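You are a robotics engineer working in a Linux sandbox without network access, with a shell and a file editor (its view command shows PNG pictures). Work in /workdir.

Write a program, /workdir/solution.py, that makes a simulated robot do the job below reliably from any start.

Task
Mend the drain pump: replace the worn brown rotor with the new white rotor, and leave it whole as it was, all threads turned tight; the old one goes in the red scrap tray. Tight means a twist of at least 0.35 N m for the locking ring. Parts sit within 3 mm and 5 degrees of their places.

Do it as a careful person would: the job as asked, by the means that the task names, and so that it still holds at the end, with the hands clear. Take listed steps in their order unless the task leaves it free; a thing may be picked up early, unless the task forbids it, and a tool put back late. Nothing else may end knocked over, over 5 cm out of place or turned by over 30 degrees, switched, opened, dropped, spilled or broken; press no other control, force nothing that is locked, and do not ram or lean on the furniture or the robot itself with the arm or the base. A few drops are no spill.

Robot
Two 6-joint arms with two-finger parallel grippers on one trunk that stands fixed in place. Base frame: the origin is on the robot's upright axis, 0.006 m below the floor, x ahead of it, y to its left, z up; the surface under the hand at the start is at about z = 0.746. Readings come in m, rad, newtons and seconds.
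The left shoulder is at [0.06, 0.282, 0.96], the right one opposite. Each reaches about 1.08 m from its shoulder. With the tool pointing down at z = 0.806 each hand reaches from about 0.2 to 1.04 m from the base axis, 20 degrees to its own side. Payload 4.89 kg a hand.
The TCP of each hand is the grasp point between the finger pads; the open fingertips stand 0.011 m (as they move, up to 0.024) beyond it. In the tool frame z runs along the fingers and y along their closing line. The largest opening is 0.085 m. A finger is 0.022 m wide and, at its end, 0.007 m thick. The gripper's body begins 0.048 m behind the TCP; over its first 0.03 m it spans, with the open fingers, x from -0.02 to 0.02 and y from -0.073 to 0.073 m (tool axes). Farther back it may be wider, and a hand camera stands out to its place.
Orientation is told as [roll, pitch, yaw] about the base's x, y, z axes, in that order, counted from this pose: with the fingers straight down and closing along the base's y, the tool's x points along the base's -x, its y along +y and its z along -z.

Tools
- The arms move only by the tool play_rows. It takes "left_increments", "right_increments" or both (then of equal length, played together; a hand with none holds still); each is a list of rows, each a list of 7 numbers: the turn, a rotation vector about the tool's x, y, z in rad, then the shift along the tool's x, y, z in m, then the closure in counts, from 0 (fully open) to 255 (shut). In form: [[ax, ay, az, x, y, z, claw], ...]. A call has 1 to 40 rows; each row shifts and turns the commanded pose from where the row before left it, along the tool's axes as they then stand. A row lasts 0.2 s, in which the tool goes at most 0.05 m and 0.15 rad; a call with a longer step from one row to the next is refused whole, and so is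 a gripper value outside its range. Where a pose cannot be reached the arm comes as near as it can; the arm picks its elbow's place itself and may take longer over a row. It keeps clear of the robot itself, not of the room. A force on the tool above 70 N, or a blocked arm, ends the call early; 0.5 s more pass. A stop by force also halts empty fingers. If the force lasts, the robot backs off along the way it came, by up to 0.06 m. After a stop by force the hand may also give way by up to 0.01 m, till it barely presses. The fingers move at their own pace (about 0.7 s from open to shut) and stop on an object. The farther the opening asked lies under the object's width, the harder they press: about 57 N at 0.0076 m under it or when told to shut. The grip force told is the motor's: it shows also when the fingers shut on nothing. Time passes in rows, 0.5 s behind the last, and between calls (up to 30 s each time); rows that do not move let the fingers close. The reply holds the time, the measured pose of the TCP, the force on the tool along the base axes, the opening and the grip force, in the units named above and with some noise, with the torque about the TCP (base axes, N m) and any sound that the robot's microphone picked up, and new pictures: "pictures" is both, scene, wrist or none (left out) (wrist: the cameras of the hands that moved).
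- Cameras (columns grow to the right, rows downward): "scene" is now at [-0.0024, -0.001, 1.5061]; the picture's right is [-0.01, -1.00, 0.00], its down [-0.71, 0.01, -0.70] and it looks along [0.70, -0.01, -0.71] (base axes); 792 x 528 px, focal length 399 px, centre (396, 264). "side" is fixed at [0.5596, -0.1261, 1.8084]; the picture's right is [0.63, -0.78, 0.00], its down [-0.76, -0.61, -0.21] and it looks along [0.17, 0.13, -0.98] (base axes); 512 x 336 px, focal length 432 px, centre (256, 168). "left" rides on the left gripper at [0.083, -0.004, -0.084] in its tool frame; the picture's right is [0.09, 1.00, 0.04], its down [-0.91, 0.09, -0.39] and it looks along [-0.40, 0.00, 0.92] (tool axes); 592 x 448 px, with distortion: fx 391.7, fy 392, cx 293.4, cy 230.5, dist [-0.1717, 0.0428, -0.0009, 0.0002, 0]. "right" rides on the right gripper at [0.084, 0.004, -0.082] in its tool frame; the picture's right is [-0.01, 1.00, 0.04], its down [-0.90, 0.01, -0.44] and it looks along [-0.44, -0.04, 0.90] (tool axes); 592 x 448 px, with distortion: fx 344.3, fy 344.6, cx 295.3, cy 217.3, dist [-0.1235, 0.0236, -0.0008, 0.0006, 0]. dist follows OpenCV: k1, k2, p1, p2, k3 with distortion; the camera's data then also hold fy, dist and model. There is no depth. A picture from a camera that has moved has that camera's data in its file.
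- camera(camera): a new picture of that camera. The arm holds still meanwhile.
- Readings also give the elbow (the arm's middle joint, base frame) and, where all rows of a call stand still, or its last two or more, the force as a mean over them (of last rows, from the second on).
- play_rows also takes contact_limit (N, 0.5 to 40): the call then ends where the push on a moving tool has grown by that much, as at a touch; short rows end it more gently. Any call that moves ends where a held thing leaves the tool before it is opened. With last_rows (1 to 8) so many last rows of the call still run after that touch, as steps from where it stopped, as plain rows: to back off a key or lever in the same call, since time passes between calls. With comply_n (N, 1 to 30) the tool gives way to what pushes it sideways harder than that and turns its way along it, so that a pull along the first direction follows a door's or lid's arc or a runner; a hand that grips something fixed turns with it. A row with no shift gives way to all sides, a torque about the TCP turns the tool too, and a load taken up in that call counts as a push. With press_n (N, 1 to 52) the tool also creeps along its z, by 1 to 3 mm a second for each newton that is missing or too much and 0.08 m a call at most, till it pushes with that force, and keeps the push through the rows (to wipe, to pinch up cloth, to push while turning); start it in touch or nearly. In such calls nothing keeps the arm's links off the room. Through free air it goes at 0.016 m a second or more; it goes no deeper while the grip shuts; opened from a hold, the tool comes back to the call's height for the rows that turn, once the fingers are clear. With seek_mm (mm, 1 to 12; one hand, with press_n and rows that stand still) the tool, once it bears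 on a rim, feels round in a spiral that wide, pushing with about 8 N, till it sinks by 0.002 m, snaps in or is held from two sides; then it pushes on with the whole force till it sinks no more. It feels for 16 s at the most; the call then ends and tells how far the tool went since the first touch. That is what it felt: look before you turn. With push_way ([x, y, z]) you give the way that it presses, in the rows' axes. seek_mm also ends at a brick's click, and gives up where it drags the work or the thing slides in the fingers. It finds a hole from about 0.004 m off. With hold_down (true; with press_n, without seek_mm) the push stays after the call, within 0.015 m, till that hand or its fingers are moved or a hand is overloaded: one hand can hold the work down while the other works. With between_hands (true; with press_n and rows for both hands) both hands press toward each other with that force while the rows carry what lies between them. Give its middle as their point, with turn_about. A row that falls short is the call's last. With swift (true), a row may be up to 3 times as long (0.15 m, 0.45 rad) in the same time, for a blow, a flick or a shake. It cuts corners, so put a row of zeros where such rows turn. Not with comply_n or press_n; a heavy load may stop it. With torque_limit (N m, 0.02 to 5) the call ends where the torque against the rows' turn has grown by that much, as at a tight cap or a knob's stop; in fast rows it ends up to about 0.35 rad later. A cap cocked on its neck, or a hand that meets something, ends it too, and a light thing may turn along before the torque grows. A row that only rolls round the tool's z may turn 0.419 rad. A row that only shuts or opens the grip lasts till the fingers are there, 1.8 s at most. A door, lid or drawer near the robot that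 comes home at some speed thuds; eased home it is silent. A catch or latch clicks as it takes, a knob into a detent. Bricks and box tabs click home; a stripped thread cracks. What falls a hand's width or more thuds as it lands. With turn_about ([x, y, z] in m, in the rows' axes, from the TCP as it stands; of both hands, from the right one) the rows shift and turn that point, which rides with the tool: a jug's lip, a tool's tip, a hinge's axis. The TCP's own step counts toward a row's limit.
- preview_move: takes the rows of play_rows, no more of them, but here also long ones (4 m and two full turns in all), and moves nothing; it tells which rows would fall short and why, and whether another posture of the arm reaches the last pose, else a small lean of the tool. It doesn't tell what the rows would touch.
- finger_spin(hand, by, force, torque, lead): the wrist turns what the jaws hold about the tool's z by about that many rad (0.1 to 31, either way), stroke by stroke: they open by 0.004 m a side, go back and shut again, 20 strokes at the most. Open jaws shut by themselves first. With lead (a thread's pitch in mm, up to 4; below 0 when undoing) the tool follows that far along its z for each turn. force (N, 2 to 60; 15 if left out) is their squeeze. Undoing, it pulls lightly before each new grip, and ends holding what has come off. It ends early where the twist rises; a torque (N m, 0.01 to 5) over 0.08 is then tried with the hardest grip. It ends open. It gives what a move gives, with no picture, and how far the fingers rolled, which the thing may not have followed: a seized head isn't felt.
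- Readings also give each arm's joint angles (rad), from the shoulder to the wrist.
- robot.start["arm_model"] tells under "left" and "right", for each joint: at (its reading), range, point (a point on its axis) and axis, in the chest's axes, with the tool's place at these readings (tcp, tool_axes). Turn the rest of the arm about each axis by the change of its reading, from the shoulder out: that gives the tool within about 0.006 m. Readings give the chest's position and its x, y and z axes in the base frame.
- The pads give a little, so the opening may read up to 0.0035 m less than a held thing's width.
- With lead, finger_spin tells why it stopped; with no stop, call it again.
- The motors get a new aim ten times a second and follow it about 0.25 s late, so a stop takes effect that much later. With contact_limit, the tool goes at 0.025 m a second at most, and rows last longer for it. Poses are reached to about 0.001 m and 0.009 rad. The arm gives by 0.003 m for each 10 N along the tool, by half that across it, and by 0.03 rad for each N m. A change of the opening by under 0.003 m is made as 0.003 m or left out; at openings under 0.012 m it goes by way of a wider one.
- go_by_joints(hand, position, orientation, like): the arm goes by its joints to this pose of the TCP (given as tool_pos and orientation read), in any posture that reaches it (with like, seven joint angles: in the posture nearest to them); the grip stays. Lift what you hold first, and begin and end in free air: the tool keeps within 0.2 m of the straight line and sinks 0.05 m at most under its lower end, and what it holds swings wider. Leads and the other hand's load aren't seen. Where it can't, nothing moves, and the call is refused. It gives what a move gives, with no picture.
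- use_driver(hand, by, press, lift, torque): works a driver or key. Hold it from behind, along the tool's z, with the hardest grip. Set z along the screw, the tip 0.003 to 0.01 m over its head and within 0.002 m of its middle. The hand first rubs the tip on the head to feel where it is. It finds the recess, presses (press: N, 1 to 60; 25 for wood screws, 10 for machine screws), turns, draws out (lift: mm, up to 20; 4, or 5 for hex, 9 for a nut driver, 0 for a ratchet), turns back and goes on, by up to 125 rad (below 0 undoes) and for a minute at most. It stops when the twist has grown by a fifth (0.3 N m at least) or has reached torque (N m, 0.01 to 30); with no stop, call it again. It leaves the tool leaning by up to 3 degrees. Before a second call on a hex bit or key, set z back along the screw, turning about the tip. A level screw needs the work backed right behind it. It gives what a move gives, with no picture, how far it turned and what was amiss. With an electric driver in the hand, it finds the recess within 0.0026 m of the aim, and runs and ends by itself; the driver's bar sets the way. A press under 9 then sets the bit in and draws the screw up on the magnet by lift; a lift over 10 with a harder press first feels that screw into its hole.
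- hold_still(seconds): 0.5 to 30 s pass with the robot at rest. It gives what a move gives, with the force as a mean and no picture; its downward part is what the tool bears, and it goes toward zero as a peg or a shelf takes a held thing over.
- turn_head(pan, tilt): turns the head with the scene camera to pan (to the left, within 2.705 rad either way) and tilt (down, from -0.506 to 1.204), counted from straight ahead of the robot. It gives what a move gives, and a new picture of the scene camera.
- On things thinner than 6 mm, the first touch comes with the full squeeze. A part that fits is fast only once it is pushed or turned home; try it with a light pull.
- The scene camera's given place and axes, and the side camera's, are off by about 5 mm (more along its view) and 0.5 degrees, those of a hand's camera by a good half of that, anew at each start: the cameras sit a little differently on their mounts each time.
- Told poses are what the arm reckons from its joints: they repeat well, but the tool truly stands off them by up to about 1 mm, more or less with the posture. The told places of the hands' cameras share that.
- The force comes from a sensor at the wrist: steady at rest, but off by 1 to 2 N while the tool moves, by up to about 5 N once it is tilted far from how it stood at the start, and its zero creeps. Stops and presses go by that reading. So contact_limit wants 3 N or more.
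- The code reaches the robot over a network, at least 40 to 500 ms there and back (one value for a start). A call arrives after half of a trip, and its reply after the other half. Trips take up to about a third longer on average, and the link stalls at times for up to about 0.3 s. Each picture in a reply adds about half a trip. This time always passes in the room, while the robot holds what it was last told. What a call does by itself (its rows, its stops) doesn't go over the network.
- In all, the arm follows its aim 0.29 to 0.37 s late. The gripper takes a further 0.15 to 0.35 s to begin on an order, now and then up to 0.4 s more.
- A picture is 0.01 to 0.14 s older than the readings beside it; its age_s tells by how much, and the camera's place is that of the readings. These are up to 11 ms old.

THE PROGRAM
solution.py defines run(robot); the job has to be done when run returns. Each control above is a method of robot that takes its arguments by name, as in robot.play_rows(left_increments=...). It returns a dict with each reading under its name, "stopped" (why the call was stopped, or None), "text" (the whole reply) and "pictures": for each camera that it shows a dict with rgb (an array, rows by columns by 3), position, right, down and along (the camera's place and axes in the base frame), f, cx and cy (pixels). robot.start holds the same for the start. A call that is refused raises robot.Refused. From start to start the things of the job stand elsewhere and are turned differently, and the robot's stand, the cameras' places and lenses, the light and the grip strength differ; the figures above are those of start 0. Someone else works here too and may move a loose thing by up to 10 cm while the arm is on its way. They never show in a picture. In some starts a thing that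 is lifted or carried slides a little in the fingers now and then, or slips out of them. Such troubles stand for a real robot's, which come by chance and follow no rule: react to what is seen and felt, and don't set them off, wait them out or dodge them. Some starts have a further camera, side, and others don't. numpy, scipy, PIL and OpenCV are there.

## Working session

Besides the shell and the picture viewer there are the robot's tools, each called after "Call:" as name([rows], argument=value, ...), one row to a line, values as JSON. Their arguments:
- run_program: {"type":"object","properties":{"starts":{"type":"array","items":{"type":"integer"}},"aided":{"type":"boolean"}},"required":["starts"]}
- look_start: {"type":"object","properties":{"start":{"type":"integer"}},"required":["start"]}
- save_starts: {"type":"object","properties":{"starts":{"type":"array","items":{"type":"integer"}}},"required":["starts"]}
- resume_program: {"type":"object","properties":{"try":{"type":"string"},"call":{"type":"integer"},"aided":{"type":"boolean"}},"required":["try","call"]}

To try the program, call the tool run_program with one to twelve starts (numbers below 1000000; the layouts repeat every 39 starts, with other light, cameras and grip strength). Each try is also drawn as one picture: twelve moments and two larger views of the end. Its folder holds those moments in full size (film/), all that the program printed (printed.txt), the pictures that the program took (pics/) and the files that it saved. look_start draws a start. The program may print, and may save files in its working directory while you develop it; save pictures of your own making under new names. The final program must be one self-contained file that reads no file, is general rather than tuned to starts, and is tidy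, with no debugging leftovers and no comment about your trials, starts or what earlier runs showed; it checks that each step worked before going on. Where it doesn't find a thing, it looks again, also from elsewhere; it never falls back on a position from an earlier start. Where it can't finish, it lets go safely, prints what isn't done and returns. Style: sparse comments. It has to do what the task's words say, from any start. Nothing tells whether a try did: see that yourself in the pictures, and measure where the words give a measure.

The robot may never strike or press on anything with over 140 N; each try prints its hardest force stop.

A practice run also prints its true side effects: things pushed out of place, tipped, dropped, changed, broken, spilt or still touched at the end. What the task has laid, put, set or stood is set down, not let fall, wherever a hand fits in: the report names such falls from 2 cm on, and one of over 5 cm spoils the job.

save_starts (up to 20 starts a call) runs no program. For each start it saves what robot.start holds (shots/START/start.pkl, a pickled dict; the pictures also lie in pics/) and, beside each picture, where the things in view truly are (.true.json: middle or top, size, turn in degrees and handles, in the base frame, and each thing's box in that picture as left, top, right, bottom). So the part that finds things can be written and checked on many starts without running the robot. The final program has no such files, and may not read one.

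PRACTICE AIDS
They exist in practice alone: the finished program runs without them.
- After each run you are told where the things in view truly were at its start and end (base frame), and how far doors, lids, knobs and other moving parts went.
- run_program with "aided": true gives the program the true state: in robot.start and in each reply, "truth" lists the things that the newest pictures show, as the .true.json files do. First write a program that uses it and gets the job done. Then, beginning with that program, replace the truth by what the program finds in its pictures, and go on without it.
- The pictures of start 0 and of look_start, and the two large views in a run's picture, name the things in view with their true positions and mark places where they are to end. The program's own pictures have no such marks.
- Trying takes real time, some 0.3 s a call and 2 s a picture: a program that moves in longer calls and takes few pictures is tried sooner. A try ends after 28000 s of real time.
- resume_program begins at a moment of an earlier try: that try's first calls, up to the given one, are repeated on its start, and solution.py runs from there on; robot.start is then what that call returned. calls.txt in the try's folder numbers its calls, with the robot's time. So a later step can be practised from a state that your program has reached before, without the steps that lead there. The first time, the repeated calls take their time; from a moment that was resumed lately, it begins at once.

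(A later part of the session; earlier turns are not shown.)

```bash
cd /workdir && cat src/a_vision.py
```

```text
"""Replace the rotor of the drain pump.

One arm does the job. Ring, cover and rotors are bodies of revolution; they are found by
fitting their outlines to the hand camera's pictures, and they are seated by touch.
"""
from contextlib import suppress
from dataclasses import dataclass, replace
from itertools import islice
from operator import itemgetter

import cv2
import numpy as np
from scipy.spatial.transform import Rotation

UP = np.array([0.0, 0.0, 1.0])
POINTING_DOWN = np.diag([-1.0, 1.0, -1.0])
FULL_OPENING = 0.085
SHUT = 255
ROUGH_TABLE_HEIGHT = 0.746
TRAY_SIZE = np.array([0.114, 0.134, 0.028])
PITCH = 0.002
TWIST_NEEDED, TWIST_AIM = 0.35, 0.7
# The push that keeps the loose work board from turning with the ring.
HOLD_DOWN = 22
# Shares of an outline that the pictures have to bear out.
CLEAR_MATCH, FAIR_MATCH = 0.5, 0.35
LEAST_MATCH = {"ring": 0.47, "cover": 0.51, "new rotor": 0.45, "old rotor": 0.35}
# From roomy to cramped grasps: a cost, the fingers' spare opening and the hand's clearance.
LEEWAYS = (0, 0.024, 0.001), (0.5, 0.012, 0.0), (3, 0.008, -0.002), (7, 0.008, -0.005), (11, 0.008, -0.008)
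# Tilts from which a part that is let go rocks back onto its foot.
RIGHTS_ITSELF = {"cover": (0.3, 0.5)}

# Shapes as stacked tubes (inner radius, outer radius, bottom, top). These and the lengths
# below are in the kit's own unit, about a millimetre, which is measured on the spot.
SHAPES = {
    "ring": np.array([[25.6, 29.15, 0, 11], [19, 29.15, 11, 17.15]]),
    "cover": np.array([[17, 20, 0, 6.1], [10.3, 25, 6.1, 8.9], [10.3, 18.4, 8.9, 14.3],
                       [10.3, 13.65, 14.3, 44.5]]),
    "new rotor": np.array([[0, 9.25, 0, 28.4], [0, 16.8, 28.4, 30.8], [0, 5, 30.8, 42], [0, 7, 42, 57]]),
    "housing": np.array([[10.5, 17.6, -41, -18.4], [10.5, 25.1, -18.4, -13], [20.4, 25.1, -13, 6.1]]),
}
SHAPES["old rotor"] = SHAPES["new rotor"]
# Heights count from the foot of the seated cover.
SEATS = {"housing": 0.0, "ring": -2.0, "cover": 0.0, "old rotor": -39.2, "new rotor": -39.2}
BOARD_TOP, TABLE_TOP = -70.8, -83.0
# Spans along the board, across it and upward.
FIXTURES = {
    "board": ((-233, 233), (-71, 152), (-100, BOARD_TOP)),
    "cradle": ((-46, 46), (-42, 80), (-100, -49)),
    "coil": ((-29, 29), (28, 67), (-100, -34)),
    "outlet": ((0, 54), (-9, 9), (-25, -5)),
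    "holder": ((124, 168), (-26, 18), (-100, -51)),
}
# Grips from the top and from the foot: the part's width there, and how far the fingers may go.
GRIPS = {"ring": ((58, 2.5), (58, 14.7)), "cover": ((26, 20), (50, 16)),
         "old rotor": ((14, 46.5), (19, 22)), "new rotor": ((14, 46.5), (19, 22))}
# How high over its seat a part is clear of the pump, becomes a close fit, and may be let go.
ENTRIES = {"ring": (59, 13, 8), "cover": (31, 7, 4.2), "new rotor": (59, 29, 4)}
THREAD_LENGTH = 6.0


def unit(v):
    return np.asarray(v, float) / np.linalg.norm(v, axis=-1, keepdims=True)


def turn(vector):
    return Rotation.from_rotvec(vector).as_matrix()


def turn_vector(matrix):
    return Rotation.from_matrix(matrix).as_rotvec()


def angle_between(a, b):
    return np.arccos(np.clip(a @ b, -1, 1))


def across(axis):
    first = unit(np.cross([0, 1, 0] if abs(axis[2]) > 0.7 else UP, axis))
    return first, np.cross(axis, first)


def finger_length(width):
    """How far the fingertips stand beyond the TCP at this opening."""
    return np.sqrt(0.0575 ** 2 - (width / 2 - 0.0055) ** 2) - 0.033


@dataclass(frozen=True, eq=False)
class Part:
    name: str
    foot: np.ndarray
    axis: np.ndarray
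    scale: float

    @property
    def tubes(self):
        return SHAPES[self.name] * self.scale

    @property
    def length(self):
        return self.tubes[-1, 3]

    @property
    def radius(self):
        return self.tubes[:, 1].max()

    @property
    def middle(self):
        return self.foot + self.axis * self.length / 2

    @property
    def tilt(self):
        return angle_between(self.axis, UP)

    @property
    def lowest(self):
        ends = self.tubes[:, 2:] * self.axis[2] - self.tubes[:, 1:2] * np.sin(self.tilt)
        return self.foot[2] + ends.min()

    def at(self, height):
        return self.foot + self.axis * height * self.scale

    def shifted(self, shift):
        return replace(self, foot=self.foot + shift)

    def posed(self, middle, axis):
        return replace(self, foot=middle - axis * self.length / 2, axis=axis)

    def resting(self, spot, axis):
        part = self.posed(spot, axis)
        return part.shifted((spot[2] - part.lowest) * UP)

    def moved(self, position, axes):
        return replace(self, foot=position + axes @ self.foot, axis=axes @ self.axis)

    def seen_from(self, position, axes):
        return self.moved(-axes.T @ position, axes.T)

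    def cylindrical(self, points):
        offset = points - self.foot
        z = offset @ self.axis
        return np.sqrt(np.maximum(np.einsum("...i,...i", offset, offset) - z ** 2, 0)), z

    def distance(self, points):
        r, z = self.cylindrical(points)
        _, outer, bottom, top = self.tubes.T[:, :, None]
        beyond = np.array([r - outer, np.maximum(bottom - z, z - top)])
        return (np.linalg.norm(np.maximum(beyond, 0), axis=0) + np.minimum(beyond.max(0), 0)).min(0)

    def contains(self, points, margin=0.0):
        r, z = self.cylindrical(points)
        inside = np.zeros(z.shape, bool)
        for inner, outer, bottom, top in self.tubes:
            inside |= ((r >= inner - margin) & (r < outer + margin)
                       & (z > bottom - margin) & (z < top + margin))
        return inside

    def outline(self, eye, spacing):
        """Points on the rims and on the flanks as seen from eye, with their tangents."""
        offset = eye - self.foot
        offset = offset - (offset @ self.axis) * self.axis + 1e-9
        front = unit(offset)
        side = np.cross(self.axis, front)
        points, tangents = [], []
        rims = [(r, z, wall) for tube in self.tubes for wall, r in enumerate(tube[:2]) if r
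                for z in tube[2:]]
        for r, z, _ in (rim for rim in rims if rims.count(rim) == 1):
            t = np.linspace(0, 2 * np.pi, int(2 * np.pi * r / spacing), endpoint=False)[:, None]
            points.append(z * self.axis + r * (np.cos(t) * front + np.sin(t) * side))
            tangents.append(np.cos(t) * side - np.sin(t) * front)
        for _, r, bottom, top in self.tubes:
            near = r / np.linalg.norm(offset)
            z = np.arange(bottom + spacing / 2, top, spacing)[:, None]
            for sign in (-1, 1) if near < 0.9 else ():
                points.append(z * self.axis + r * (near * front + sign * np.sqrt(1 - near ** 2) * side))
                tangents.append(np.tile(self.axis, (len(z), 1)))
        return self.foot + np.vstack(points), np.vstack(tangents)


class View:
    """A picture with its camera. hand is the tool's (position, axes, opening), if it rides on one."""

    def __init__(self, picture, hand=None, mount=None, cast=None):
        self.rgb = cv2.GaussianBlur(np.asarray(picture["rgb"], np.float32), (0, 0), 0.7)
        self.focal = np.array([picture["f"], picture.get("fy", picture["f"])], float)
        self.centre = np.array([picture["cx"], picture["cy"]]) - 0.5
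        self.dist = np.array(picture.get("dist", np.zeros(5)), float)
        self.told_eye = np.array(picture["position"], float)
        self.told_axes = np.array([picture[k] for k in ("right", "down", "along")], float).T
        self.eye, self.axes, self.hand = self.told_eye, self.told_axes, hand
        self.clear = np.ones(self.rgb.shape[:2], np.float32)
        if hand:
            self.remount(np.r_[self.mount_offset(), 0, 0, 0] if mount is None else mount)
            self.mask_fingers()
        logs = np.log(self.rgb + 6)
        self.tint = np.dstack([logs[..., 0] - logs[..., 1], logs[..., 2] - logs[..., 1],
                               np.log(self.rgb.mean(2) + 6)])
        self.cast = self.colour_cast() if cast is None else cast
        self.tint[..., :2] -= self.cast
        tone = np.sqrt((self.rgb + 6) / (self.rgb.mean() + 6))
        self.slopes = [cv2.Scharr(tone, cv2.CV_32F, *order) / 32 for order in ((1, 0), (0, 1))]
        self.grain = max(np.median(np.linalg.norm(self.slopes[0], axis=2)), 0.003)

    def remount(self, mount):
        """Correct the camera's place by a shift and a turn about the TCP, in the tool's axes."""
        position, axes, _ = self.hand
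        twist = turn(axes @ mount[3:])
        self.mount = mount
        self.eye = position + twist @ (self.told_eye + axes @ mount[:3] - position)
        self.axes = twist @ self.told_axes

    def squash(self, ratio):
        """See things as narrowed by this ratio along the fingers' closing line."""
        position, axes, _ = self.hand
        narrowing = axes @ np.diag([1, ratio, 1]) @ axes.T
        self.eye = position + np.linalg.solve(narrowing, self.eye - position)
        self.axes = narrowing @ self.axes

    def mount_offset(self):
        """How far the camera sits off its told place, judged by the edges of the finger pads."""
        position, axes, width = self.hand
        tip, half = finger_length(width), width / 2
        # Each mark is a point on an edge and the way to its lighter side.
        marks = np.array([mark for t in np.linspace(0, 1, 12) for mark in (
            (0.011, half + 0.0013, tip - 0.005 - 0.028 * t, 0, 1, 0),
            (0.011, half + 0.0066, tip - 0.012 - 0.021 * t, 0, -1, 0),
            (-0.011, half, tip - 0.005 - 0.028 * t, -1, -0.5, 0),
            (0.016 * t - 0.008, half, tip, 0, -1, 1))])
        points, ways = np.hsplit(np.vstack([marks, marks * [1, -1, 1, 1, -1, 1]]), 2)
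        grey, offset = self.rgb.mean(2), np.zeros(3)
        for step, aside in ((0.001, 0.001), (0.0001, 0.0003)):
            offsets = offset + step * (np.indices((23, 23, 23)).reshape(3, -1).T - 11)
            light, dark = (sample(grey, self.project(position + (side - offsets[:, None]) @ axes.T))
                           for side in (points + aside * ways, points - aside * ways))
            offset = offsets[np.minimum((light - dark) / (light + dark + 1), 0.3).mean(1).argmax()]
        return offset

    def colour_cast(self):
        """The tint of what ought to be grey: the finger pads, or else most of the room."""
        if not self.hand:
            return np.median(self.tint[..., :2], axis=(0, 1))
        position, axes, width = self.hand
        pads = np.array([(x, sign * width / 2, finger_length(width) - z) for sign in (-1, 1)
                         for x in (-0.006, 0, 0.006, 0.011) for z in np.arange(0.008, 0.036, 0.002)])
        return np.median(sample(self.tint, self.project(position + pads @ axes.T))[:, :2], axis=0)

    def mask_fingers(self):
        position, axes, width = self.hand
        tip, half = finger_length(width), width / 2
        blocks = [(0.012, half - 0.0005, half + 0.009, tip - 0.04, tip + 0.001),
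                  (0.014, half + 0.005, half + 0.018, tip - 0.045, tip - 0.005),
                  (0.02, half - 0.002, 0.078, -0.07, tip - 0.038),
                  (0.03, -0.01, 0.078, -0.07, -0.048)]
        for sign in (-1, 1):
            for x, y0, y1, z0, z1 in blocks:
                corners = np.array([(a, sign * b, c) for a in (-x, x) for b in (y0, y1) for c in (z0, z1)])
                self.mask(position + corners @ axes.T)

    def mask(self, points):
        cv2.fillConvexPoly(self.clear, cv2.convexHull(self.project(points).round().astype(np.int32)), 0)

    def project(self, points):
        seen = (points - self.eye) @ self.axes
        depth = np.maximum(seen[..., 2], 0.01)
        x, y = np.clip(seen[..., 0] / depth, -2, 2), np.clip(seen[..., 1] / depth, -2, 2)
        k1, k2, p1, p2, k3 = self.dist
        rr = np.minimum(x * x + y * y, 2.5)
        radial = 1 + rr * (k1 + rr * (k2 + rr * k3))
        bent = np.stack([x * radial + 2 * p1 * x * y + p2 * (rr + 2 * x * x),
                         y * radial + 2 * p2 * x * y + p1 * (rr + 2 * y * y)], -1)
        return bent * self.focal + self.centre

    def on_level(self, pixels, height):
        flat = ((np.asarray(pixels, float) - self.centre) / self.focal).reshape(-1, 1, 2)
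        flat = cv2.undistortPointsIter(flat, np.eye(3), self.dist, None, None, (3, 30, 1e-9))[:, 0]
        rays = np.c_[flat, np.ones(len(flat))] @ self.axes.T
        points = self.eye + rays * (height - self.eye[2]) / np.minimum(rays[:, 2:], -1e-3)
        return points.reshape(np.shape(pixels)[:-1] + (3,))

    def pixel_size(self, point):
        return np.linalg.norm(point - self.eye) / self.focal[0]

    def hidden(self, points, parts):
        steps = np.r_[np.geomspace(0.0006, 0.008, 9), np.arange(0.01, 0.085, 0.002)]
        way = points[:, None] + unit(self.eye - points)[:, None] * steps[:, None]
        behind = sample(self.clear, self.project(points)) < 0.99
        for part in parts:
            behind |= part.contains(way, -0.0001).any(1)
        return behind

    def edges(self, part, others=(), spacing=4.0, creases=True):
        """The visible points of the part's outline, and their normals in the picture."""
        points, tangents = part.outline(self.eye, spacing * self.pixel_size(part.middle))
        shown = ~self.hidden(points, [part, *others])
        if not creases:
            rays = unit(points - self.eye)
            aside = 0.0004 * unit(np.cross(rays, tangents) + 1e-12)
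            behind = rays[:, None] * np.array([0.001, 0.002, 0.004, 0.007, 0.011, 0.016, 0.022])[:, None]
            shown &= ~np.all([part.contains(side[:, None] + behind).any(1)
                              for side in (points + aside, points - aside)], axis=0)
        points, tangents = points[shown], tangents[shown]
        along = unit(self.project(points + 1e-4 * tangents) - self.project(points) + 1e-12)
        return points, along[:, ::-1] * [1, -1]

    def contrast(self, pixels, normals):
        """How strong an edge with this normal is at these pixels, in multiples of the grain."""
        dx, dy = (sample(slope, pixels) for slope in self.slopes)
        nx, ny = normals[..., :1], normals[..., 1:]
        over = np.linalg.norm(dx * nx + dy * ny, axis=-1)
        along = np.linalg.norm(dy * nx - dx * ny, axis=-1)
        return np.maximum(over - along, 0) / self.grain

    def nearest_edges(self, points, normals, reach):
        """For each outline point: where its edge lies in the picture, and how sure that is."""
        pixels = self.project(points)
        steps = np.arange(-reach - 1, reach + 1.1, 0.5)
        strength = self.contrast(pixels[:, None] + normals[:, None] * steps[:, None], normals[:, None])
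        before, here, after = strength[:, :-4], strength[:, 2:-2], strength[:, 4:]
        peak = (here > before) & (here > after) & (here >= strength[:, 1:-3]) & (here >= strength[:, 3:-1])
        sure = peak * here ** 2 / (here ** 2 + 25)
        best = np.arange(len(points)), (sure * np.exp(-(steps[2:-2] / reach) ** 2)).argmax(1)
        bend = np.maximum(2 * here[best] - before[best] - after[best], 1e-6)
        offset = steps[2:-2][best[1]] + np.clip((after[best] - before[best]) / bend / 2, -0.5, 0.5)
        return pixels + normals * offset[:, None], sure[best]


def sample(image, pixels):
    flat = np.asarray(pixels, np.float32).reshape(-1, 2)
    padded = np.zeros((len(flat) // 256 + 1, 256, 2), np.float32)
    padded.reshape(-1, 2)[:len(flat)] = flat
    values = cv2.remap(image, padded, None, cv2.INTER_LINEAR)
    return values.reshape((-1,) + image.shape[2:])[:len(flat)].reshape(pixels.shape[:-1] + image.shape[2:])


def fit(parts, views, shifts, turns=(), others=(), calibrate=False, reaches=(6, 4, 3, 2, 2, 1.5)):
    """Move the parts till their outlines lie on the pictures' edges.

    shifts and turns are the ways in which each part may move, each as long as its likely size.
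    With calibrate, the kit's unit and the camera's place on its mount are fitted as well.
    """
    ways = np.array([[*s, 0, 0, 0] for s in shifts] + [[0, 0, 0, *t] for t in turns], float)
    mount = views[0].mount
    values = np.zeros(len(parts) * len(ways) + 7 * calibrate)

    def posed(values):
        grow = 1 + 0.05 * values[-1] if calibrate else 1.0
        for view in views if calibrate else ():
            view.remount(mount + values[-7:-1] * np.repeat([0.00005, 0.006], 3))
        moved = []
        for part, own in zip(parts, values[:len(parts) * len(ways)].reshape(len(parts), -1) @ ways):
            matrix = grow * turn(own[3:])
            foot = part.middle + own[:3] + matrix @ (part.foot - part.middle)
            moved.append((Part(part.name, foot, unit(matrix @ part.axis), part.scale * grow), matrix))
        return moved

    def misses(values, matches):
        moved = posed(values)
        return np.concatenate([
            ((view.project(moved[i][0].foot + own @ moved[i][1].T) - found) * normals).sum(1)
            for view, i, own, normals, found, _ in matches])

    for reach in reaches:
        moved, matches = posed(values), []
        for view in views:
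            for i, (part, matrix) in enumerate(moved):
                points, normals = view.edges(part, [p for p, _ in moved if p is not part] + list(others))
                own = (points - part.foot) @ np.linalg.inv(matrix).T
                matches.append((view, i, own, normals, *view.nearest_edges(points, normals, reach)))
        sure = np.concatenate([match[-1] for match in matches])
        miss = misses(values, matches)
        slopes = np.array([misses(values + d, matches) - miss for d in 1e-3 * np.eye(len(values))]) / 1e-3
        step = np.zeros(len(values))
        for _ in range(5):
            weighted = slopes * sure / (1 + ((miss + step @ slopes) * 3 / reach) ** 2) / reach ** 2
            step = -np.linalg.solve(weighted @ slopes.T + np.eye(len(values)), weighted @ miss + values)
        values = values + step
    return [part for part, _ in posed(values)]


def edge_score(part, views, others=()):
    """The share of the part's visible outline that the pictures bear out."""
    scores = []
    for view in views:
        points, normals = view.edges(part, others, creases=False)
        found, sure = view.nearest_edges(points, normals, 1.5)
        scores.extend(sure * np.exp(-((found - view.project(points)) ** 2).sum(1) / 2))
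    return sum(scores) / max(len(scores), 25 * len(views))
```

```bash
cd /workdir && cat src/b_find.py
```

```text
def ramp(value, low, high):
    return np.clip((value - low) / (high - low), 0, 1).astype(np.float32)


def blueness(view):
    red, blue = view.tint[..., 0], view.tint[..., 1]
    return ramp(blue, 0.17, 0.33) * ramp(blue - red, 0.4, 0.65) * view.clear


def redness(view):
    red, blue = view.tint[..., 0], view.tint[..., 1]
    return ramp(red + 0.4 * blue, 0.4, 0.55) * view.clear


def woodness(view):
    red, blue = view.tint[..., 0], view.tint[..., 1]
    return ramp(red, -0.02, 0.1) * ramp(red - blue, 0.2, 0.4) * view.clear


def brownness(view):
    """Brown is the tint of the wood, but darker."""
    wood, light = woodness(view) * (1 - redness(view)), view.tint[..., 2]
    usual = np.percentile(light[wood > 0.5], 70) if wood.mean() > 0.05 else light.max()
    return wood * ramp(light - usual, -0.15, -0.35)


class Palette:
    """The tints (log red/green, log blue/green, log brightness) of things in the present light."""

    def __init__(self):
        self.tints = {}

    def learn(self, name, views, points):
        seen = [sample(view.tint, pixels)[sample(view.clear, pixels) > 0.99]
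                for view, own in zip(views, points) for pixels in [view.project(own)]]
        self.tints[name] = np.median(np.vstack(seen), axis=0)

    def likeness(self, name, view):
        if name == "ring":
            return blueness(view)
        if name == "old rotor":
            return woodness(view) * (1 - redness(view))
        own = self.tints[name]
        rivals = [tint[:2] for other, tint in self.tints.items()
                  if other != name and {name, other} != {"cover", "new rotor"}]
        rivals += [own[:2] + [0.7, 0.15], own[:2] + [-0.4, 0.5]]
        if name != "table":
            rivals.append((self.tints["table"][:2] + self.tints["wood"][:2]) / 2)
        like = view.clear * ramp(view.tint[..., 2] - own[2], -1.05, -0.75)
        for rival in rivals:
            way = rival - own[:2]
            like = np.minimum(like, ramp((view.tint[..., :2] - own[:2]) @ way / (way @ way), 0.7, 0.35))
        return like

    def darkness(self, view):
        return ramp(view.tint[..., 2] - self.tints["table"][2], -0.3, -0.65)

    def marks(self, name, view):
        """Where the view has what sets this part off from the bench, and where it has a magnet's black."""
        return brownness(view) if name == "old rotor" else self.likeness(name, view), self.darkness(view)


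def square(middle, first, second, cell, count):
    steps = np.arange(-count, count + 1) * cell
    return middle + steps[None, :, None] * first + steps[:, None, None] * second


def level_square(middle, cell, count):
    return square(middle, *np.eye(3)[:2], cell, count)


def surface(part, view, grid):
    """Along the sight lines through grid: the first point hit, and where it is coloured or black."""
    way = grid[..., None, :] + unit(grid - view.eye)[..., None, :] * np.arange(-0.036, 0.036, 0.0015)[:, None]
    inside = part.contains(way)
    points = np.take_along_axis(way, inside.argmax(-1)[..., None, None], -2)[..., 0, :]
    magnet = ((points - part.foot) @ part.axis < part.tubes[0, 3]) & ("rotor" in part.name)
    return points, inside.any(-1) & ~magnet, inside.any(-1) & magnet


def shown_surface(part, view, others):
    grid = square(part.middle, *across(unit(part.middle - view.eye)), 0.002, 19)
    points, *kinds = surface(part, view, grid)
    return [points[kind][~view.hidden(points[kind], others)] for kind in kinds]


def align(part, views, colours):
    """Slide the part's silhouette onto the patch of its colour. Gives the overlap and the part."""
    cell, count, slack = 0.002, 20, 10
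    weights, total, overlaps = 1e-3 * np.eye(3), 1e-3 * part.middle, []
    for view, (like, dark) in zip(views, colours):
        grid = square(part.middle, *across(unit(part.middle - view.eye)), cell, count + slack)
        _, coloured, black = surface(part, view, grid[slack:-slack, slack:-slack])
        coloured, black, pixels = coloured.astype(np.float32), black.astype(np.float32), view.project(grid)
        near = cv2.dilate(coloured, np.ones((9, 9))) - coloured
        within, spilt, black_seen = (cv2.matchTemplate(sample(image, pixels), mask, cv2.TM_CCORR)
                                     for image, mask in ((like, coloured), (like, near), (dark, black)))
        overlap = (within + black_seen) / (coloured.sum() + black.sum() + spilt)
        row, column = np.unravel_index(overlap.argmax(), overlap.shape)
        ray = unit(grid[row + count, column + count] - view.eye)
        aside = np.eye(3) - np.outer(ray, ray)
        weights, total = weights + aside, total + aside @ view.eye
        overlaps.append(overlap.max())
    return np.mean(overlaps), part.shifted(np.linalg.solve(weights, total) - part.middle)


def patches(views, likes, middle, span, heights, size):
    """Places about middle where all views show a lone patch of this size, the clearest first."""
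    cell = 0.004
    grids = np.array([level_square(np.r_[middle[:2], z], cell, int(span / cell)) for z in heights])
    strength = np.ones(grids.shape[:-1])
    for view, like in zip(views, likes):
        for level, seen in zip(strength, sample(like, view.project(grids))):
            fine, wide = (cv2.GaussianBlur(seen, (0, 0), spread * size / cell) for spread in (0.35, 0.8))
            np.minimum(level, fine - 1.3 * wide, out=level)
    places = []
    while strength.max() > 0.06 and len(places) < 8:
        places.append(grids[np.unravel_index(strength.argmax(), strength.shape)])
        strength[np.linalg.norm((grids - places[-1])[..., :2], axis=-1) < size] = 0
    return places


def resting_tilts(name):
    """The tilts at which the part lies still on a level top."""
    return np.radians({"ring": (0, 90, 180), "cover": (0, 110, 180)}.get(name, (0, 76, 180)))


def leaning_axes(tilts, step):
    return [np.array([np.sin(tilt) * np.cos(a), np.sin(tilt) * np.sin(a), np.cos(tilt)])
            for tilt in tilts
            for a in np.linspace(0, 2 * np.pi, int(2 * np.pi * np.sin(tilt) / step) + 1, endpoint=False)]


def match_score(part, views, palette, others, least_colour=0.0):
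    coloured, black = [], []
    for view in views:
        own, magnet = map(view.project, shown_surface(part, view, others))
        coloured.extend(sample(palette.likeness(part.name, view), own))
        black.extend(sample(palette.darkness(view), magnet))
    colour = min(sum(coloured) / max(len(coloured), 10) / 0.7, (sum(black) + 10) / (len(black) + 10) / 0.6)
    return edge_score(part, views, others) * np.clip(colour, least_colour, 1)


def refine(part, views, palette, others):
    """The score and the fitted part. A part that looks level is taken to be level."""
    free, = fit([part], views, 0.005 * np.eye(3), 0.15 * np.array(across(part.axis)), others)
    results = [(match_score(free, views, palette, others), free)]
    if free.tilt < 0.12:
        level, = fit([free.posed(free.middle, UP)], views, 0.005 * np.eye(3), (), others, reaches=(3, 2, 1.5))
        results.append((match_score(level, views, palette, others) + 0.025, level))
    return max(results, key=itemgetter(0))


def best_match(groups, judge, enough=CLEAR_MATCH):
    """Judge the guesses, group by group, till one is clearly right. Gives its score and part."""
    best = 0, None
    for group in groups:
        best = max([best, *map(judge, group)], key=itemgetter(0))
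        if best[0] > enough:
            break
    return best


def sweep(part, views, others, span, rise=0):
    """Shift the part by up to so many millimetres, to where its outline meets the most edges."""
    shifts = 0.001 * np.mgrid[-span:span + 1, -span:span + 1, -rise:rise + 1].reshape(3, -1).T
    votes, count = np.zeros(len(shifts)), 20
    for view in views:
        for point, normal in zip(*view.edges(part, others, 9, creases=False)):
            votes += np.minimum(view.contrast(view.project(point + shifts), normal), 6)
            count += 1
    return votes.max() / count, part.shifted(shifts[votes.argmax()])


def guesses_by_colour(model, place, views, colours):
    """Groups of poses in which a part at this place would fill its patch of colour."""
    for axes in (leaning_axes(resting_tilts(model.name), 0.35), leaning_axes(np.radians([22, 48, 125, 158]), 0.45)):
        tries = [align(model.posed(place, axis), views, colours) for axis in axes]
        tries.sort(key=itemgetter(0), reverse=True)
        yield [align(part, views, colours)[1] for overlap, part in tries[:4] if overlap > 0.25]
        if tries[0][0] < 0.2:
            return


def guesses_by_outline(model, spot, views, others):
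    """Poses in which a part that lies about this spot would meet the most edges."""
    tries = [sweep(model.resting(spot, axis), views, others, 22)
             for axis in leaning_axes(resting_tilts(model.name), 0.085)]
    return [part for _, part in sorted(tries, key=itemgetter(0), reverse=True)[:5]]


@dataclass(frozen=True, eq=False)
class Box:
    middle: np.ndarray
    axes: np.ndarray
    half: np.ndarray

    def covers(self, points, margin=0.0):
        return (np.abs((points - self.middle) @ self.axes) < self.half + margin)[..., :2].all(-1)

    def walls(self):
        return [Box(self.middle + sign * self.axes[:, i] * (self.half[i] - 0.003), self.axes,
                    np.where(np.arange(3) == i, 0.003, self.half)) for i in (0, 1) for sign in (-1, 1)]

    def distance(self, points):
        beyond = np.abs((points - self.middle) @ self.axes) - self.half
        return np.linalg.norm(np.maximum(beyond, 0), axis=-1) + np.minimum(beyond.max(-1), 0)


def tray_in(view, middle, foot, least_share=0.5):
    """The red tray as a box, if the view shows enough of it."""
    cell, count, own = 0.003, 130, 31
    grid = level_square(np.r_[middle[:2], foot + 0.8 * TRAY_SIZE[2]], cell, count)
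    seen = sample(2 * redness(view) - view.clear, view.project(grid))
    best, tray = least_share, None
    for axes in turn(UP * np.radians(np.arange(0, 180, 3))[:, None]):
        box = Box(np.zeros(3), axes, TRAY_SIZE / 2)
        mask = box.covers(level_square(box.middle, cell, own)).astype(np.float32)
        _, share, _, (column, row) = cv2.minMaxLoc(cv2.matchTemplate(seen, mask / mask.sum(), cv2.TM_CCORR))
        if share > best:
            best, tray = share, replace(box, middle=np.r_[grid[row + own, column + own, :2], foot + box.half[2]])
    return tray


class Bench:
    """What is known of the work place. Its origin is the foot of the seated cover."""

    def __init__(self, origin, scale, views):
        self.origin, self.scale = origin, scale
        self.parts, self.tray = {}, None
        self.axes = self.board_axes(views)

    def board_axes(self, views):
        low, high = np.array(FIXTURES["board"]).T[:, :2]
        grid = level_square(np.r_[(low + high) / 2, BOARD_TOP], 8, 34).reshape(-1, 3)
        inset = np.minimum(grid[:, :2] - low, high - grid[:, :2]).min(1)
        grid, sign = grid[np.abs(inset) < 30], np.sign(inset[np.abs(inset) < 30])
        choices = turn(UP * np.radians(np.arange(360))[:, None])
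        points = self.origin + self.scale * np.einsum("aij,nj->ani", choices, grid)
        votes = sum(sample(woodness(view) - 0.5 * view.clear, view.project(points)) @ sign for view in views)
        return choices[votes.argmax()]

    def point(self, *local):
        return self.origin + self.axes @ local * self.scale

    def height(self, level):
        return self.origin[2] + level * self.scale

    def ground(self, place):
        return np.r_[place[:2], self.height(BOARD_TOP if self.boxes()[0].covers(place) else TABLE_TOP)]

    def seat(self, name):
        return Part(name, self.point(0, 0, SEATS[name]), UP, self.scale)

    def on_pump(self, part):
        return np.linalg.norm((part.middle - self.origin)[:2]) < 0.04 and part.middle[2] > self.height(-25)

    def spans(self, place):
        """Whether the place lies between the robot's own room and the leaflet."""
        return place[0] > 0.31 and (place - self.origin) @ self.axes[:, 1] < 0.2

    def admits(self, part):
        """Whether the part could be there without reaching into something solid."""
        floor = min(self.ground(point)[2] for point in level_square(part.middle, part.radius, 1).reshape(-1, 3))
        buried = self.distance(part.middle[None], part.name)[0] < 0 and not self.on_pump(part)
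        return part.lowest > floor - 0.006 and not (buried and "rotor" in part.name)

    def proud(self, part):
        """How high the part stands over its seat; endless if it is askew or elsewhere."""
        return part.foot[2] - self.seat(part.name).foot[2] if self.on_pump(part) and part.tilt < 0.06 else np.inf

    def centre_on(self, part):
        """The board is loose: follow the pump to where this part of it was seen."""
        shift = (part.foot - self.origin) * [1, 1, 0]
        for name, other in self.parts.items():
            if name != part.name and self.on_pump(other):
                self.parts[name] = other.shifted((part.middle - other.middle) * [1, 1, 0])
        self.origin = self.origin + shift

    def expect_fallen(self, part):
        """Note where to look first for a part that slipped out here."""
        near_pump = np.linalg.norm((part.middle - self.origin)[:2]) < 0.06
        self.parts[part.name] = self.seat(part.name) if near_pump else part.resting(self.ground(part.middle), UP)

    def solids(self, without=None):
        return [part for part in (self.seat("housing"), *self.parts.values()) if part.name != without]

    def boxes(self):
        boxes = [Box(self.point(*np.mean(spans, 1)), self.axes, np.ptp(spans, axis=1) * self.scale / 2)
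                 for spans in FIXTURES.values()]
        return boxes + (self.tray.walls() if self.tray else [])

    def distance(self, points, without=None):
        """From each point to the nearest thing. A slope behind the board stands for the leaflet."""
        over = points[:, 2] - self.height(TABLE_TOP)
        behind = (points - self.origin) @ self.axes[:, 1] - 0.175
        gaps = [over, 0.9 * (0.35 * np.minimum(over, 0.35) - behind)]
        return np.min(gaps + [thing.distance(points) for thing in self.boxes() + self.solids(without)], axis=0)
```

Call:
run_program(starts=[3912,3913,3914,3915,3916,3917,3918,3919,3920,3921,3922,3923])

```text
start 3912: the program ran to its end; ended at 541 s after 274 calls; force stops 0; side effects: none; picture: runs/043_start3912/film.png
truly, at the start (base frame, m): white rotor middle [0.928, -0.142, 0.779], turned -170.0 degrees; pump cover middle [0.836, -0.005, 0.845], turned -45.0 degrees; locking ring middle [0.836, -0.005, 0.83], turned -170.0 degrees; worn brown rotor middle [0.836, -0.005, 0.811], turned -45.0 degrees; red scrap tray top [0.724, 0.132, 0.753], turned 139.0 degrees; long silver link middle [0.633, 0.396, 0.748], turned -156.0 degrees; red scrap tray middle [0.724, 0.132, 0.762], turned 139.0 degrees; pump motor middle [0.858, 0.002, 0.789], turned -45.0 degrees; drain pump leaflet middle [1.026, 0.253, 0.869], turned -46.0 degrees; pump work board middle [0.866, 0.025, 0.753], turned -45.0 degrees
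truly, at the end (base frame, m): white rotor middle [0.837, -0.005, 0.811], turned -171.0 degrees; pump cover middle [0.837, -0.005, 0.845], turned -48.0 degrees; locking ring middle [0.837, -0.005, 0.829], turned 147.0 degrees; worn brown rotor middle [0.725, 0.133, 0.783], turned -45.0 degrees; red scrap tray top [0.724, 0.132, 0.753], turned 139.0 degrees; pump motor middle [0.858, 0.002, 0.789], turned -46.0 degrees; pump work board middle [0.866, 0.025, 0.753], turned -45.0 degrees; red scrap tray middle [0.724, 0.132, 0.762], turned 139.0 degrees; long silver link middle [0.633, 0.396, 0.748], turned -156.0 degrees
Done: the new rotor is in, the ring is tight (0.74 N m), the worn rotor is in the tray.

start 3913: the program ran to its end; ended at 872 s after 396 calls; force stops 0; side effects: none; picture: runs/043_start3913/film.png
truly, at the start (base frame, m): white rotor middle [0.986, -0.158, 0.775], turned -96.0 degrees; pump cover middle [0.843, -0.046, 0.839], turned -41.0 degrees; locking ring middle [0.843, -0.046, 0.823], turned -41.0 degrees; red scrap tray top [0.731, 0.067, 0.749], turned 134.0 degrees; long silver link middle [0.559, 0.272, 0.744], turned -113.0 degrees; red scrap tray middle [0.731, 0.067, 0.758], turned 134.0 degrees
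truly, at the end (base frame, m): white rotor middle [1.046, -0.088, 0.761], turned -54.0 degrees; pump cover middle [0.633, -0.068, 0.755], turned -40.0 degrees; locking ring middle [0.737, -0.164, 0.741], turned 149.0 degrees; worn brown rotor middle [0.728, 0.068, 0.779], turned -40.0 degrees; red scrap tray top [0.731, 0.067, 0.749], turned 134.0 degrees; pump motor middle [0.863, -0.037, 0.784], turned -41.0 degrees; pump work board middle [0.87, -0.015, 0.749], turned -41.0 degrees; red scrap tray middle [0.731, 0.067, 0.758], turned 134.0 degrees; long silver link middle [0.559, 0.272, 0.744], turned -113.0 degrees
While trying to put in the new rotor: the fingers met something on the way to the new rotor.
While trying to put in the new rotor: the fingers met something on the way to the new rotor.
While trying to put in the new rotor: the fingers met something on the way to the new rotor.
While trying to put in the new rotor: the fingers met something on the way to the new rotor.
While trying to put in the new rotor: the fingers met something on the way to the new rotor.
While trying to put in the new rotor: the fingers met something on the way to the new rotor.
While trying to put in the new rotor: the fingers met something on the way to the new rotor.
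While trying to put in the new rotor: the fingers met something on the way to the new rotor.
While trying to put in the new rotor: the fingers met something on the way to the new rotor.
While trying to put in the new rotor: the fingers met something on the way to the new rotor.
While trying to put in the new rotor: the fingers met something on the way to the new rotor.
While trying to put in the new rotor: the fingers met something on the way to the new rotor.
While trying to put in the new rotor: the fingers met something on the way to the new rotor.
While trying to put in the new rotor: the fingers met something on the way to the new rotor.
Not done: put in the new rotor; put back the cover; screw the locking ring tight; check the scrap tray; take the hand clear.

start 3914: the program ran to its end; ended at 509 s after 277 calls; force stops 0; side effects: none; picture: runs/043_start3914/film.png
truly, at the start (base frame, m): white rotor middle [0.88, -0.315, 0.78], turned -98.0 degrees; pump cover middle [0.776, -0.177, 0.843], turned -50.0 degrees; locking ring middle [0.776, -0.177, 0.828], turned 80.0 degrees; red scrap tray top [0.686, -0.039, 0.754], turned 118.0 degrees; long silver link middle [0.555, 0.169, 0.751], turned -117.0 degrees; red scrap tray middle [0.686, -0.039, 0.763], turned 118.0 degrees; pump motor middle [0.797, -0.173, 0.789], turned -50.0 degrees; drain pump leaflet middle [0.944, 0.094, 0.871], turned -58.0 degrees
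truly, at the end (base frame, m): white rotor middle [0.777, -0.177, 0.81], turned -99.0 degrees; pump cover middle [0.777, -0.176, 0.843], turned -50.0 degrees; locking ring middle [0.777, -0.177, 0.827], turned 132.0 degrees; worn brown rotor middle [0.69, -0.036, 0.784], turned -50.0 degrees; red scrap tray top [0.687, -0.039, 0.754], turned 118.0 degrees; pump motor middle [0.798, -0.172, 0.789], turned -51.0 degrees; pump work board middle [0.808, -0.151, 0.755], turned -50.0 degrees; red scrap tray middle [0.687, -0.039, 0.763], turned 118.0 degrees
Done: the new rotor is in, the ring is tight (0.75 N m), the worn rotor is in the tray.

start 3915: the program ran to its end; ended at 544 s after 275 calls; force stops 0; side effects: none; picture: runs/043_start3915/film.png
truly, at the start (base frame, m): white rotor middle [0.956, -0.093, 0.778], turned 155.0 degrees; pump cover middle [0.812, -0.002, 0.841], turned -49.0 degrees; locking ring middle [0.812, -0.002, 0.826], turned 41.0 degrees; worn brown rotor middle [0.812, -0.002, 0.808], turned -49.0 degrees; red scrap tray top [0.726, 0.153, 0.753], turned 134.0 degrees; long silver link middle [0.635, 0.429, 0.75], turned -166.0 degrees; red scrap tray middle [0.726, 0.153, 0.762], turned 134.0 degrees
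truly, at the end (base frame, m): white rotor middle [0.811, -0.002, 0.808], turned 152.0 degrees; pump cover middle [0.812, -0.002, 0.841], turned -49.0 degrees; locking ring middle [0.812, -0.002, 0.826], turned 169.0 degrees; worn brown rotor middle [0.724, 0.15, 0.782], turned -48.0 degrees; red scrap tray top [0.727, 0.153, 0.753], turned 134.0 degrees; pump motor middle [0.833, 0.003, 0.787], turned -49.0 degrees; pump work board middle [0.842, 0.024, 0.754], turned -49.0 degrees; red scrap tray middle [0.727, 0.153, 0.762], turned 134.0 degrees; long silver link middle [0.635, 0.429, 0.75], turned -166.0 degrees
Done: the new rotor is in, the ring is tight (0.70 N m), the worn rotor is in the tray.

start 3916: the program ran to its end; ended at 557 s after 281 calls; force stops 0; side effects: none; picture: runs/043_start3916/film.png
truly, at the start (base frame, m): white rotor middle [0.866, -0.116, 0.779], turned -124.0 degrees; pump cover middle [0.751, 0.047, 0.84], turned -44.0 degrees; locking ring middle [0.751, 0.047, 0.826], turned 155.0 degrees; worn brown rotor middle [0.751, 0.047, 0.808], turned -44.0 degrees; red scrap tray top [0.644, 0.17, 0.755], turned 134.0 degrees; red scrap tray middle [0.644, 0.17, 0.764], turned 134.0 degrees; long silver link middle [0.537, 0.469, 0.75], turned -94.0 degrees; drain pump leaflet middle [0.99, 0.263, 0.872], turned -46.0 degrees; pump motor middle [0.771, 0.053, 0.788], turned -44.0 degrees; pump work board middle [0.778, 0.075, 0.755], turned -44.0 degrees
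truly, at the end (base frame, m): white rotor middle [0.752, 0.048, 0.808], turned -126.0 degrees; pump cover middle [0.751, 0.047, 0.84], turned -40.0 degrees; locking ring middle [0.751, 0.047, 0.825], turned 159.0 degrees; worn brown rotor middle [0.643, 0.168, 0.783], turned -47.0 degrees; red scrap tray top [0.645, 0.171, 0.755], turned 134.0 degrees; pump motor middle [0.771, 0.053, 0.788], turned -45.0 degrees; pump work board middle [0.778, 0.075, 0.755], turned -44.0 degrees; red scrap tray middle [0.645, 0.171, 0.764], turned 134.0 degrees; long silver link middle [0.537, 0.469, 0.75], turned -94.0 degrees
Done: the new rotor is in, the ring is tight (0.74 N m), the worn rotor is in the tray.

start 3917: the program ran to its end; ended at 512 s after 276 calls; force stops 0; side effects: none; picture: runs/043_start3917/film.png
truly, at the start (base frame, m): white rotor middle [0.921, -0.117, 0.778], turned 155.0 degrees; pump cover middle [0.78, 0.006, 0.837], turned -38.0 degrees; locking ring middle [0.78, 0.006, 0.823], turned -38.0 degrees; red scrap tray top [0.666, 0.121, 0.756], turned -37.0 degrees; red scrap tray middle [0.666, 0.121, 0.765], turned -37.0 degrees; long silver link middle [0.52, 0.401, 0.751], turned -141.0 degrees; pump motor middle [0.799, 0.014, 0.787], turned -38.0 degrees; pump work board middle [0.804, 0.036, 0.755], turned -38.0 degrees
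truly, at the end (base frame, m): white rotor middle [0.781, 0.007, 0.806], turned 154.0 degrees; pump cover middle [0.781, 0.007, 0.837], turned -40.0 degrees; locking ring middle [0.781, 0.007, 0.823], turned -39.0 degrees; worn brown rotor middle [0.669, 0.12, 0.783], turned -33.0 degrees; red scrap tray top [0.666, 0.122, 0.756], turned -37.0 degrees; pump motor middle [0.8, 0.014, 0.787], turned -39.0 degrees; pump work board middle [0.804, 0.036, 0.755], turned -38.0 degrees; red scrap tray middle [0.666, 0.122, 0.765], turned -37.0 degrees; long silver link middle [0.52, 0.401, 0.751], turned -141.0 degrees
Done: the new rotor is in, the ring is tight (0.70 N m), the worn rotor is in the tray.

start 3918: the program ran to its end; ended at 563 s after 304 calls; force stops 0; side effects: none; picture: runs/043_start3918/film.png
truly, at the start (base frame, m): white rotor middle [0.774, -0.285, 0.762], turned 131.0 degrees; pump cover middle [0.753, -0.082, 0.85], turned -50.0 degrees; locking ring middle [0.753, -0.082, 0.834], turned -50.0 degrees; red scrap tray top [0.669, 0.05, 0.762], turned 130.0 degrees; long silver link middle [0.564, 0.325, 0.759], turned -147.0 degrees; red scrap tray middle [0.669, 0.05, 0.771], turned 130.0 degrees; pump motor middle [0.774, -0.077, 0.796], turned -50.0 degrees; pump work board middle [0.783, -0.056, 0.762], turned -50.0 degrees; drain pump leaflet middle [0.933, 0.167, 0.879], turned -51.0 degrees
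truly, at the end (base frame, m): white rotor middle [0.754, -0.081, 0.817], turned 144.0 degrees; pump cover middle [0.754, -0.081, 0.849], turned -47.0 degrees; locking ring middle [0.754, -0.081, 0.834], turned -82.0 degrees; worn brown rotor middle [0.669, 0.051, 0.791], turned -48.0 degrees; red scrap tray top [0.67, 0.05, 0.762], turned 130.0 degrees; pump motor middle [0.775, -0.077, 0.796], turned -51.0 degrees; pump work board middle [0.784, -0.056, 0.762], turned -50.0 degrees; red scrap tray middle [0.67, 0.05, 0.771], turned 130.0 degrees; long silver link middle [0.564, 0.325, 0.759], turned -147.0 degrees
Done: the new rotor is in, the ring is tight (0.78 N m), the worn rotor is in the tray.

start 3919: the program ran to its end; ended at 713 s after 308 calls; force stops 0; side effects: none; picture: runs/043_start3919/film.png
truly, at the start (base frame, m): white rotor middle [0.827, -0.018, 0.768], turned 40.0 degrees; pump cover middle [0.8, 0.113, 0.84], turned -30.0 degrees; locking ring middle [0.8, 0.113, 0.825], turned -30.0 degrees; red scrap tray top [0.688, 0.192, 0.756], turned 146.0 degrees; red scrap tray middle [0.688, 0.192, 0.764], turned 146.0 degrees; long silver link middle [0.496, 0.493, 0.752], turned -95.0 degrees; pump motor middle [0.818, 0.124, 0.788], turned -30.0 degrees; pump work board middle [0.82, 0.146, 0.756], turned -30.0 degrees
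truly, at the end (base frame, m): white rotor middle [0.801, 0.114, 0.808], turned 32.0 degrees; pump cover middle [0.8, 0.113, 0.84], turned -33.0 degrees; locking ring middle [0.8, 0.113, 0.825], turned 98.0 degrees; worn brown rotor middle [0.686, 0.195, 0.783], turned -31.0 degrees; red scrap tray top [0.689, 0.193, 0.756], turned 146.0 degrees; pump motor middle [0.818, 0.123, 0.788], turned -32.0 degrees; pump work board middle [0.82, 0.146, 0.756], turned -31.0 degrees; red scrap tray middle [0.689, 0.193, 0.764], turned 146.0 degrees
Done: the new rotor is in, the ring is tight (1.00 N m), the worn rotor is in the tray.

start 3920: the program ran to its end; ended at 546 s after 273 calls; force stops 0; side effects: none; picture: runs/043_start3920/film.png
truly, at the start (base frame, m): white rotor middle [0.964, -0.179, 0.78], turned -2.0 degrees; pump cover middle [0.805, -0.049, 0.846], turned -42.0 degrees; locking ring middle [0.805, -0.049, 0.832], turned -122.0 degrees; worn brown rotor middle [0.805, -0.049, 0.811], turned -42.0 degrees; red scrap tray top [0.711, 0.09, 0.753], turned 138.0 degrees; long silver link middle [0.597, 0.365, 0.748], turned -85.0 degrees; red scrap tray middle [0.711, 0.09, 0.762], turned 138.0 degrees
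truly, at the end (base frame, m): white rotor middle [0.805, -0.049, 0.811], turned -9.0 degrees; pump cover middle [0.806, -0.048, 0.846], turned -41.0 degrees; locking ring middle [0.805, -0.049, 0.83], turned -130.0 degrees; worn brown rotor middle [0.712, 0.092, 0.783], turned -47.0 degrees; red scrap tray top [0.711, 0.09, 0.753], turned 138.0 degrees; pump motor middle [0.827, -0.041, 0.789], turned -43.0 degrees; pump work board middle [0.833, -0.017, 0.753], turned -42.0 degrees; red scrap tray middle [0.711, 0.09, 0.762], turned 138.0 degrees; long silver link middle [0.597, 0.365, 0.748], turned -85.0 degrees
Done: the new rotor is in, the ring is tight (0.71 N m), the worn rotor is in the tray.

start 3921: the program ran to its end; ended at 633 s after 286 calls; force stops 0; side effects: none; picture: runs/043_start3921/film.png
truly, at the start (base frame, m): white rotor middle [0.495, -0.133, 0.764], turned 162.0 degrees; pump cover middle [0.547, -0.002, 0.833], turned -73.0 degrees; locking ring middle [0.547, -0.002, 0.819], turned -21.0 degrees; red scrap tray top [0.521, 0.13, 0.752], turned -70.0 degrees; red scrap tray middle [0.521, 0.13, 0.76], turned -70.0 degrees; pump motor middle [0.567, -0.006, 0.783], turned -73.0 degrees; pump work board middle [0.582, 0.009, 0.752], turned -73.0 degrees; long silver link middle [0.68, 0.429, 0.748], turned 143.0 degrees
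truly, at the end (base frame, m): white rotor middle [0.548, -0.004, 0.803], turned 162.0 degrees; pump cover middle [0.548, -0.004, 0.833], turned -77.0 degrees; locking ring middle [0.548, -0.004, 0.819], turned 87.0 degrees; worn brown rotor middle [0.524, 0.131, 0.779], turned -73.0 degrees; red scrap tray top [0.521, 0.129, 0.752], turned -70.0 degrees; pump motor middle [0.567, -0.008, 0.783], turned -73.0 degrees; pump work board middle [0.583, 0.008, 0.752], turned -73.0 degrees; red scrap tray middle [0.521, 0.129, 0.76], turned -70.0 degrees
Done: the new rotor is in, the ring is tight (0.70 N m), the worn rotor is in the tray.

start 3922: the program ran to its end; ended at 566 s after 282 calls; force stops 0; side effects: none; picture: runs/043_start3922/film.png
truly, at the start (base frame, m): white rotor middle [0.87, -0.359, 0.786], turned -168.0 degrees; pump cover middle [0.837, -0.159, 0.847], turned -65.0 degrees; locking ring middle [0.837, -0.159, 0.833], turned -132.0 degrees; worn brown rotor middle [0.837, -0.159, 0.815], turned -65.0 degrees; red scrap tray top [0.777, -0.022, 0.762], turned -59.0 degrees; long silver link middle [0.62, 0.206, 0.758], turned -160.0 degrees; red scrap tray middle [0.777, -0.022, 0.77], turned -59.0 degrees
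truly, at the end (base frame, m): white rotor middle [0.837, -0.158, 0.815], turned -168.0 degrees; pump cover middle [0.837, -0.159, 0.847], turned -66.0 degrees; locking ring middle [0.837, -0.158, 0.832], turned -87.0 degrees; worn brown rotor middle [0.782, -0.022, 0.79], turned -64.0 degrees; red scrap tray top [0.778, -0.021, 0.762], turned -60.0 degrees; pump motor middle [0.858, -0.16, 0.795], turned -65.0 degrees; pump work board middle [0.872, -0.142, 0.762], turned -65.0 degrees; red scrap tray middle [0.778, -0.021, 0.77], turned -60.0 degrees
While trying to screw the locking ring tight: the ring is no longer where it was.
Done: the new rotor is in, the ring is tight (0.71 N m), the worn rotor is in the tray.

start 3923: the program ran to its end; ended at 664 s after 351 calls; force stops 0; side effects: none; picture: runs/043_start3923/film.png
truly, at the start (base frame, m): white rotor middle [0.865, -0.205, 0.776], turned -157.0 degrees; pump cover middle [0.781, -0.049, 0.839], turned -45.0 degrees; locking ring middle [0.781, -0.049, 0.825], turned 140.0 degrees; worn brown rotor middle [0.781, -0.049, 0.806], turned -45.0 degrees; red scrap tray top [0.667, 0.069, 0.75], turned 140.0 degrees; red scrap tray middle [0.667, 0.069, 0.759], turned 140.0 degrees; long silver link middle [0.549, 0.329, 0.746], turned -96.0 degrees; pump motor middle [0.802, -0.043, 0.785], turned -45.0 degrees
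truly, at the end (base frame, m): white rotor middle [0.782, -0.049, 0.806], turned -158.0 degrees; pump cover middle [0.781, -0.048, 0.839], turned -51.0 degrees; locking ring middle [0.781, -0.049, 0.824], turned 113.0 degrees; worn brown rotor middle [0.671, 0.074, 0.78], turned -45.0 degrees; red scrap tray top [0.668, 0.07, 0.75], turned 140.0 degrees; pump motor middle [0.803, -0.043, 0.785], turned -46.0 degrees; pump work board middle [0.81, -0.02, 0.75], turned -45.0 degrees; red scrap tray middle [0.668, 0.07, 0.759], turned 140.0 degrees; long silver link middle [0.549, 0.329, 0.746], turned -96.0 degrees
Done: the new rotor is in, the ring is tight (0.77 N m), the worn rotor is in the tray.
```

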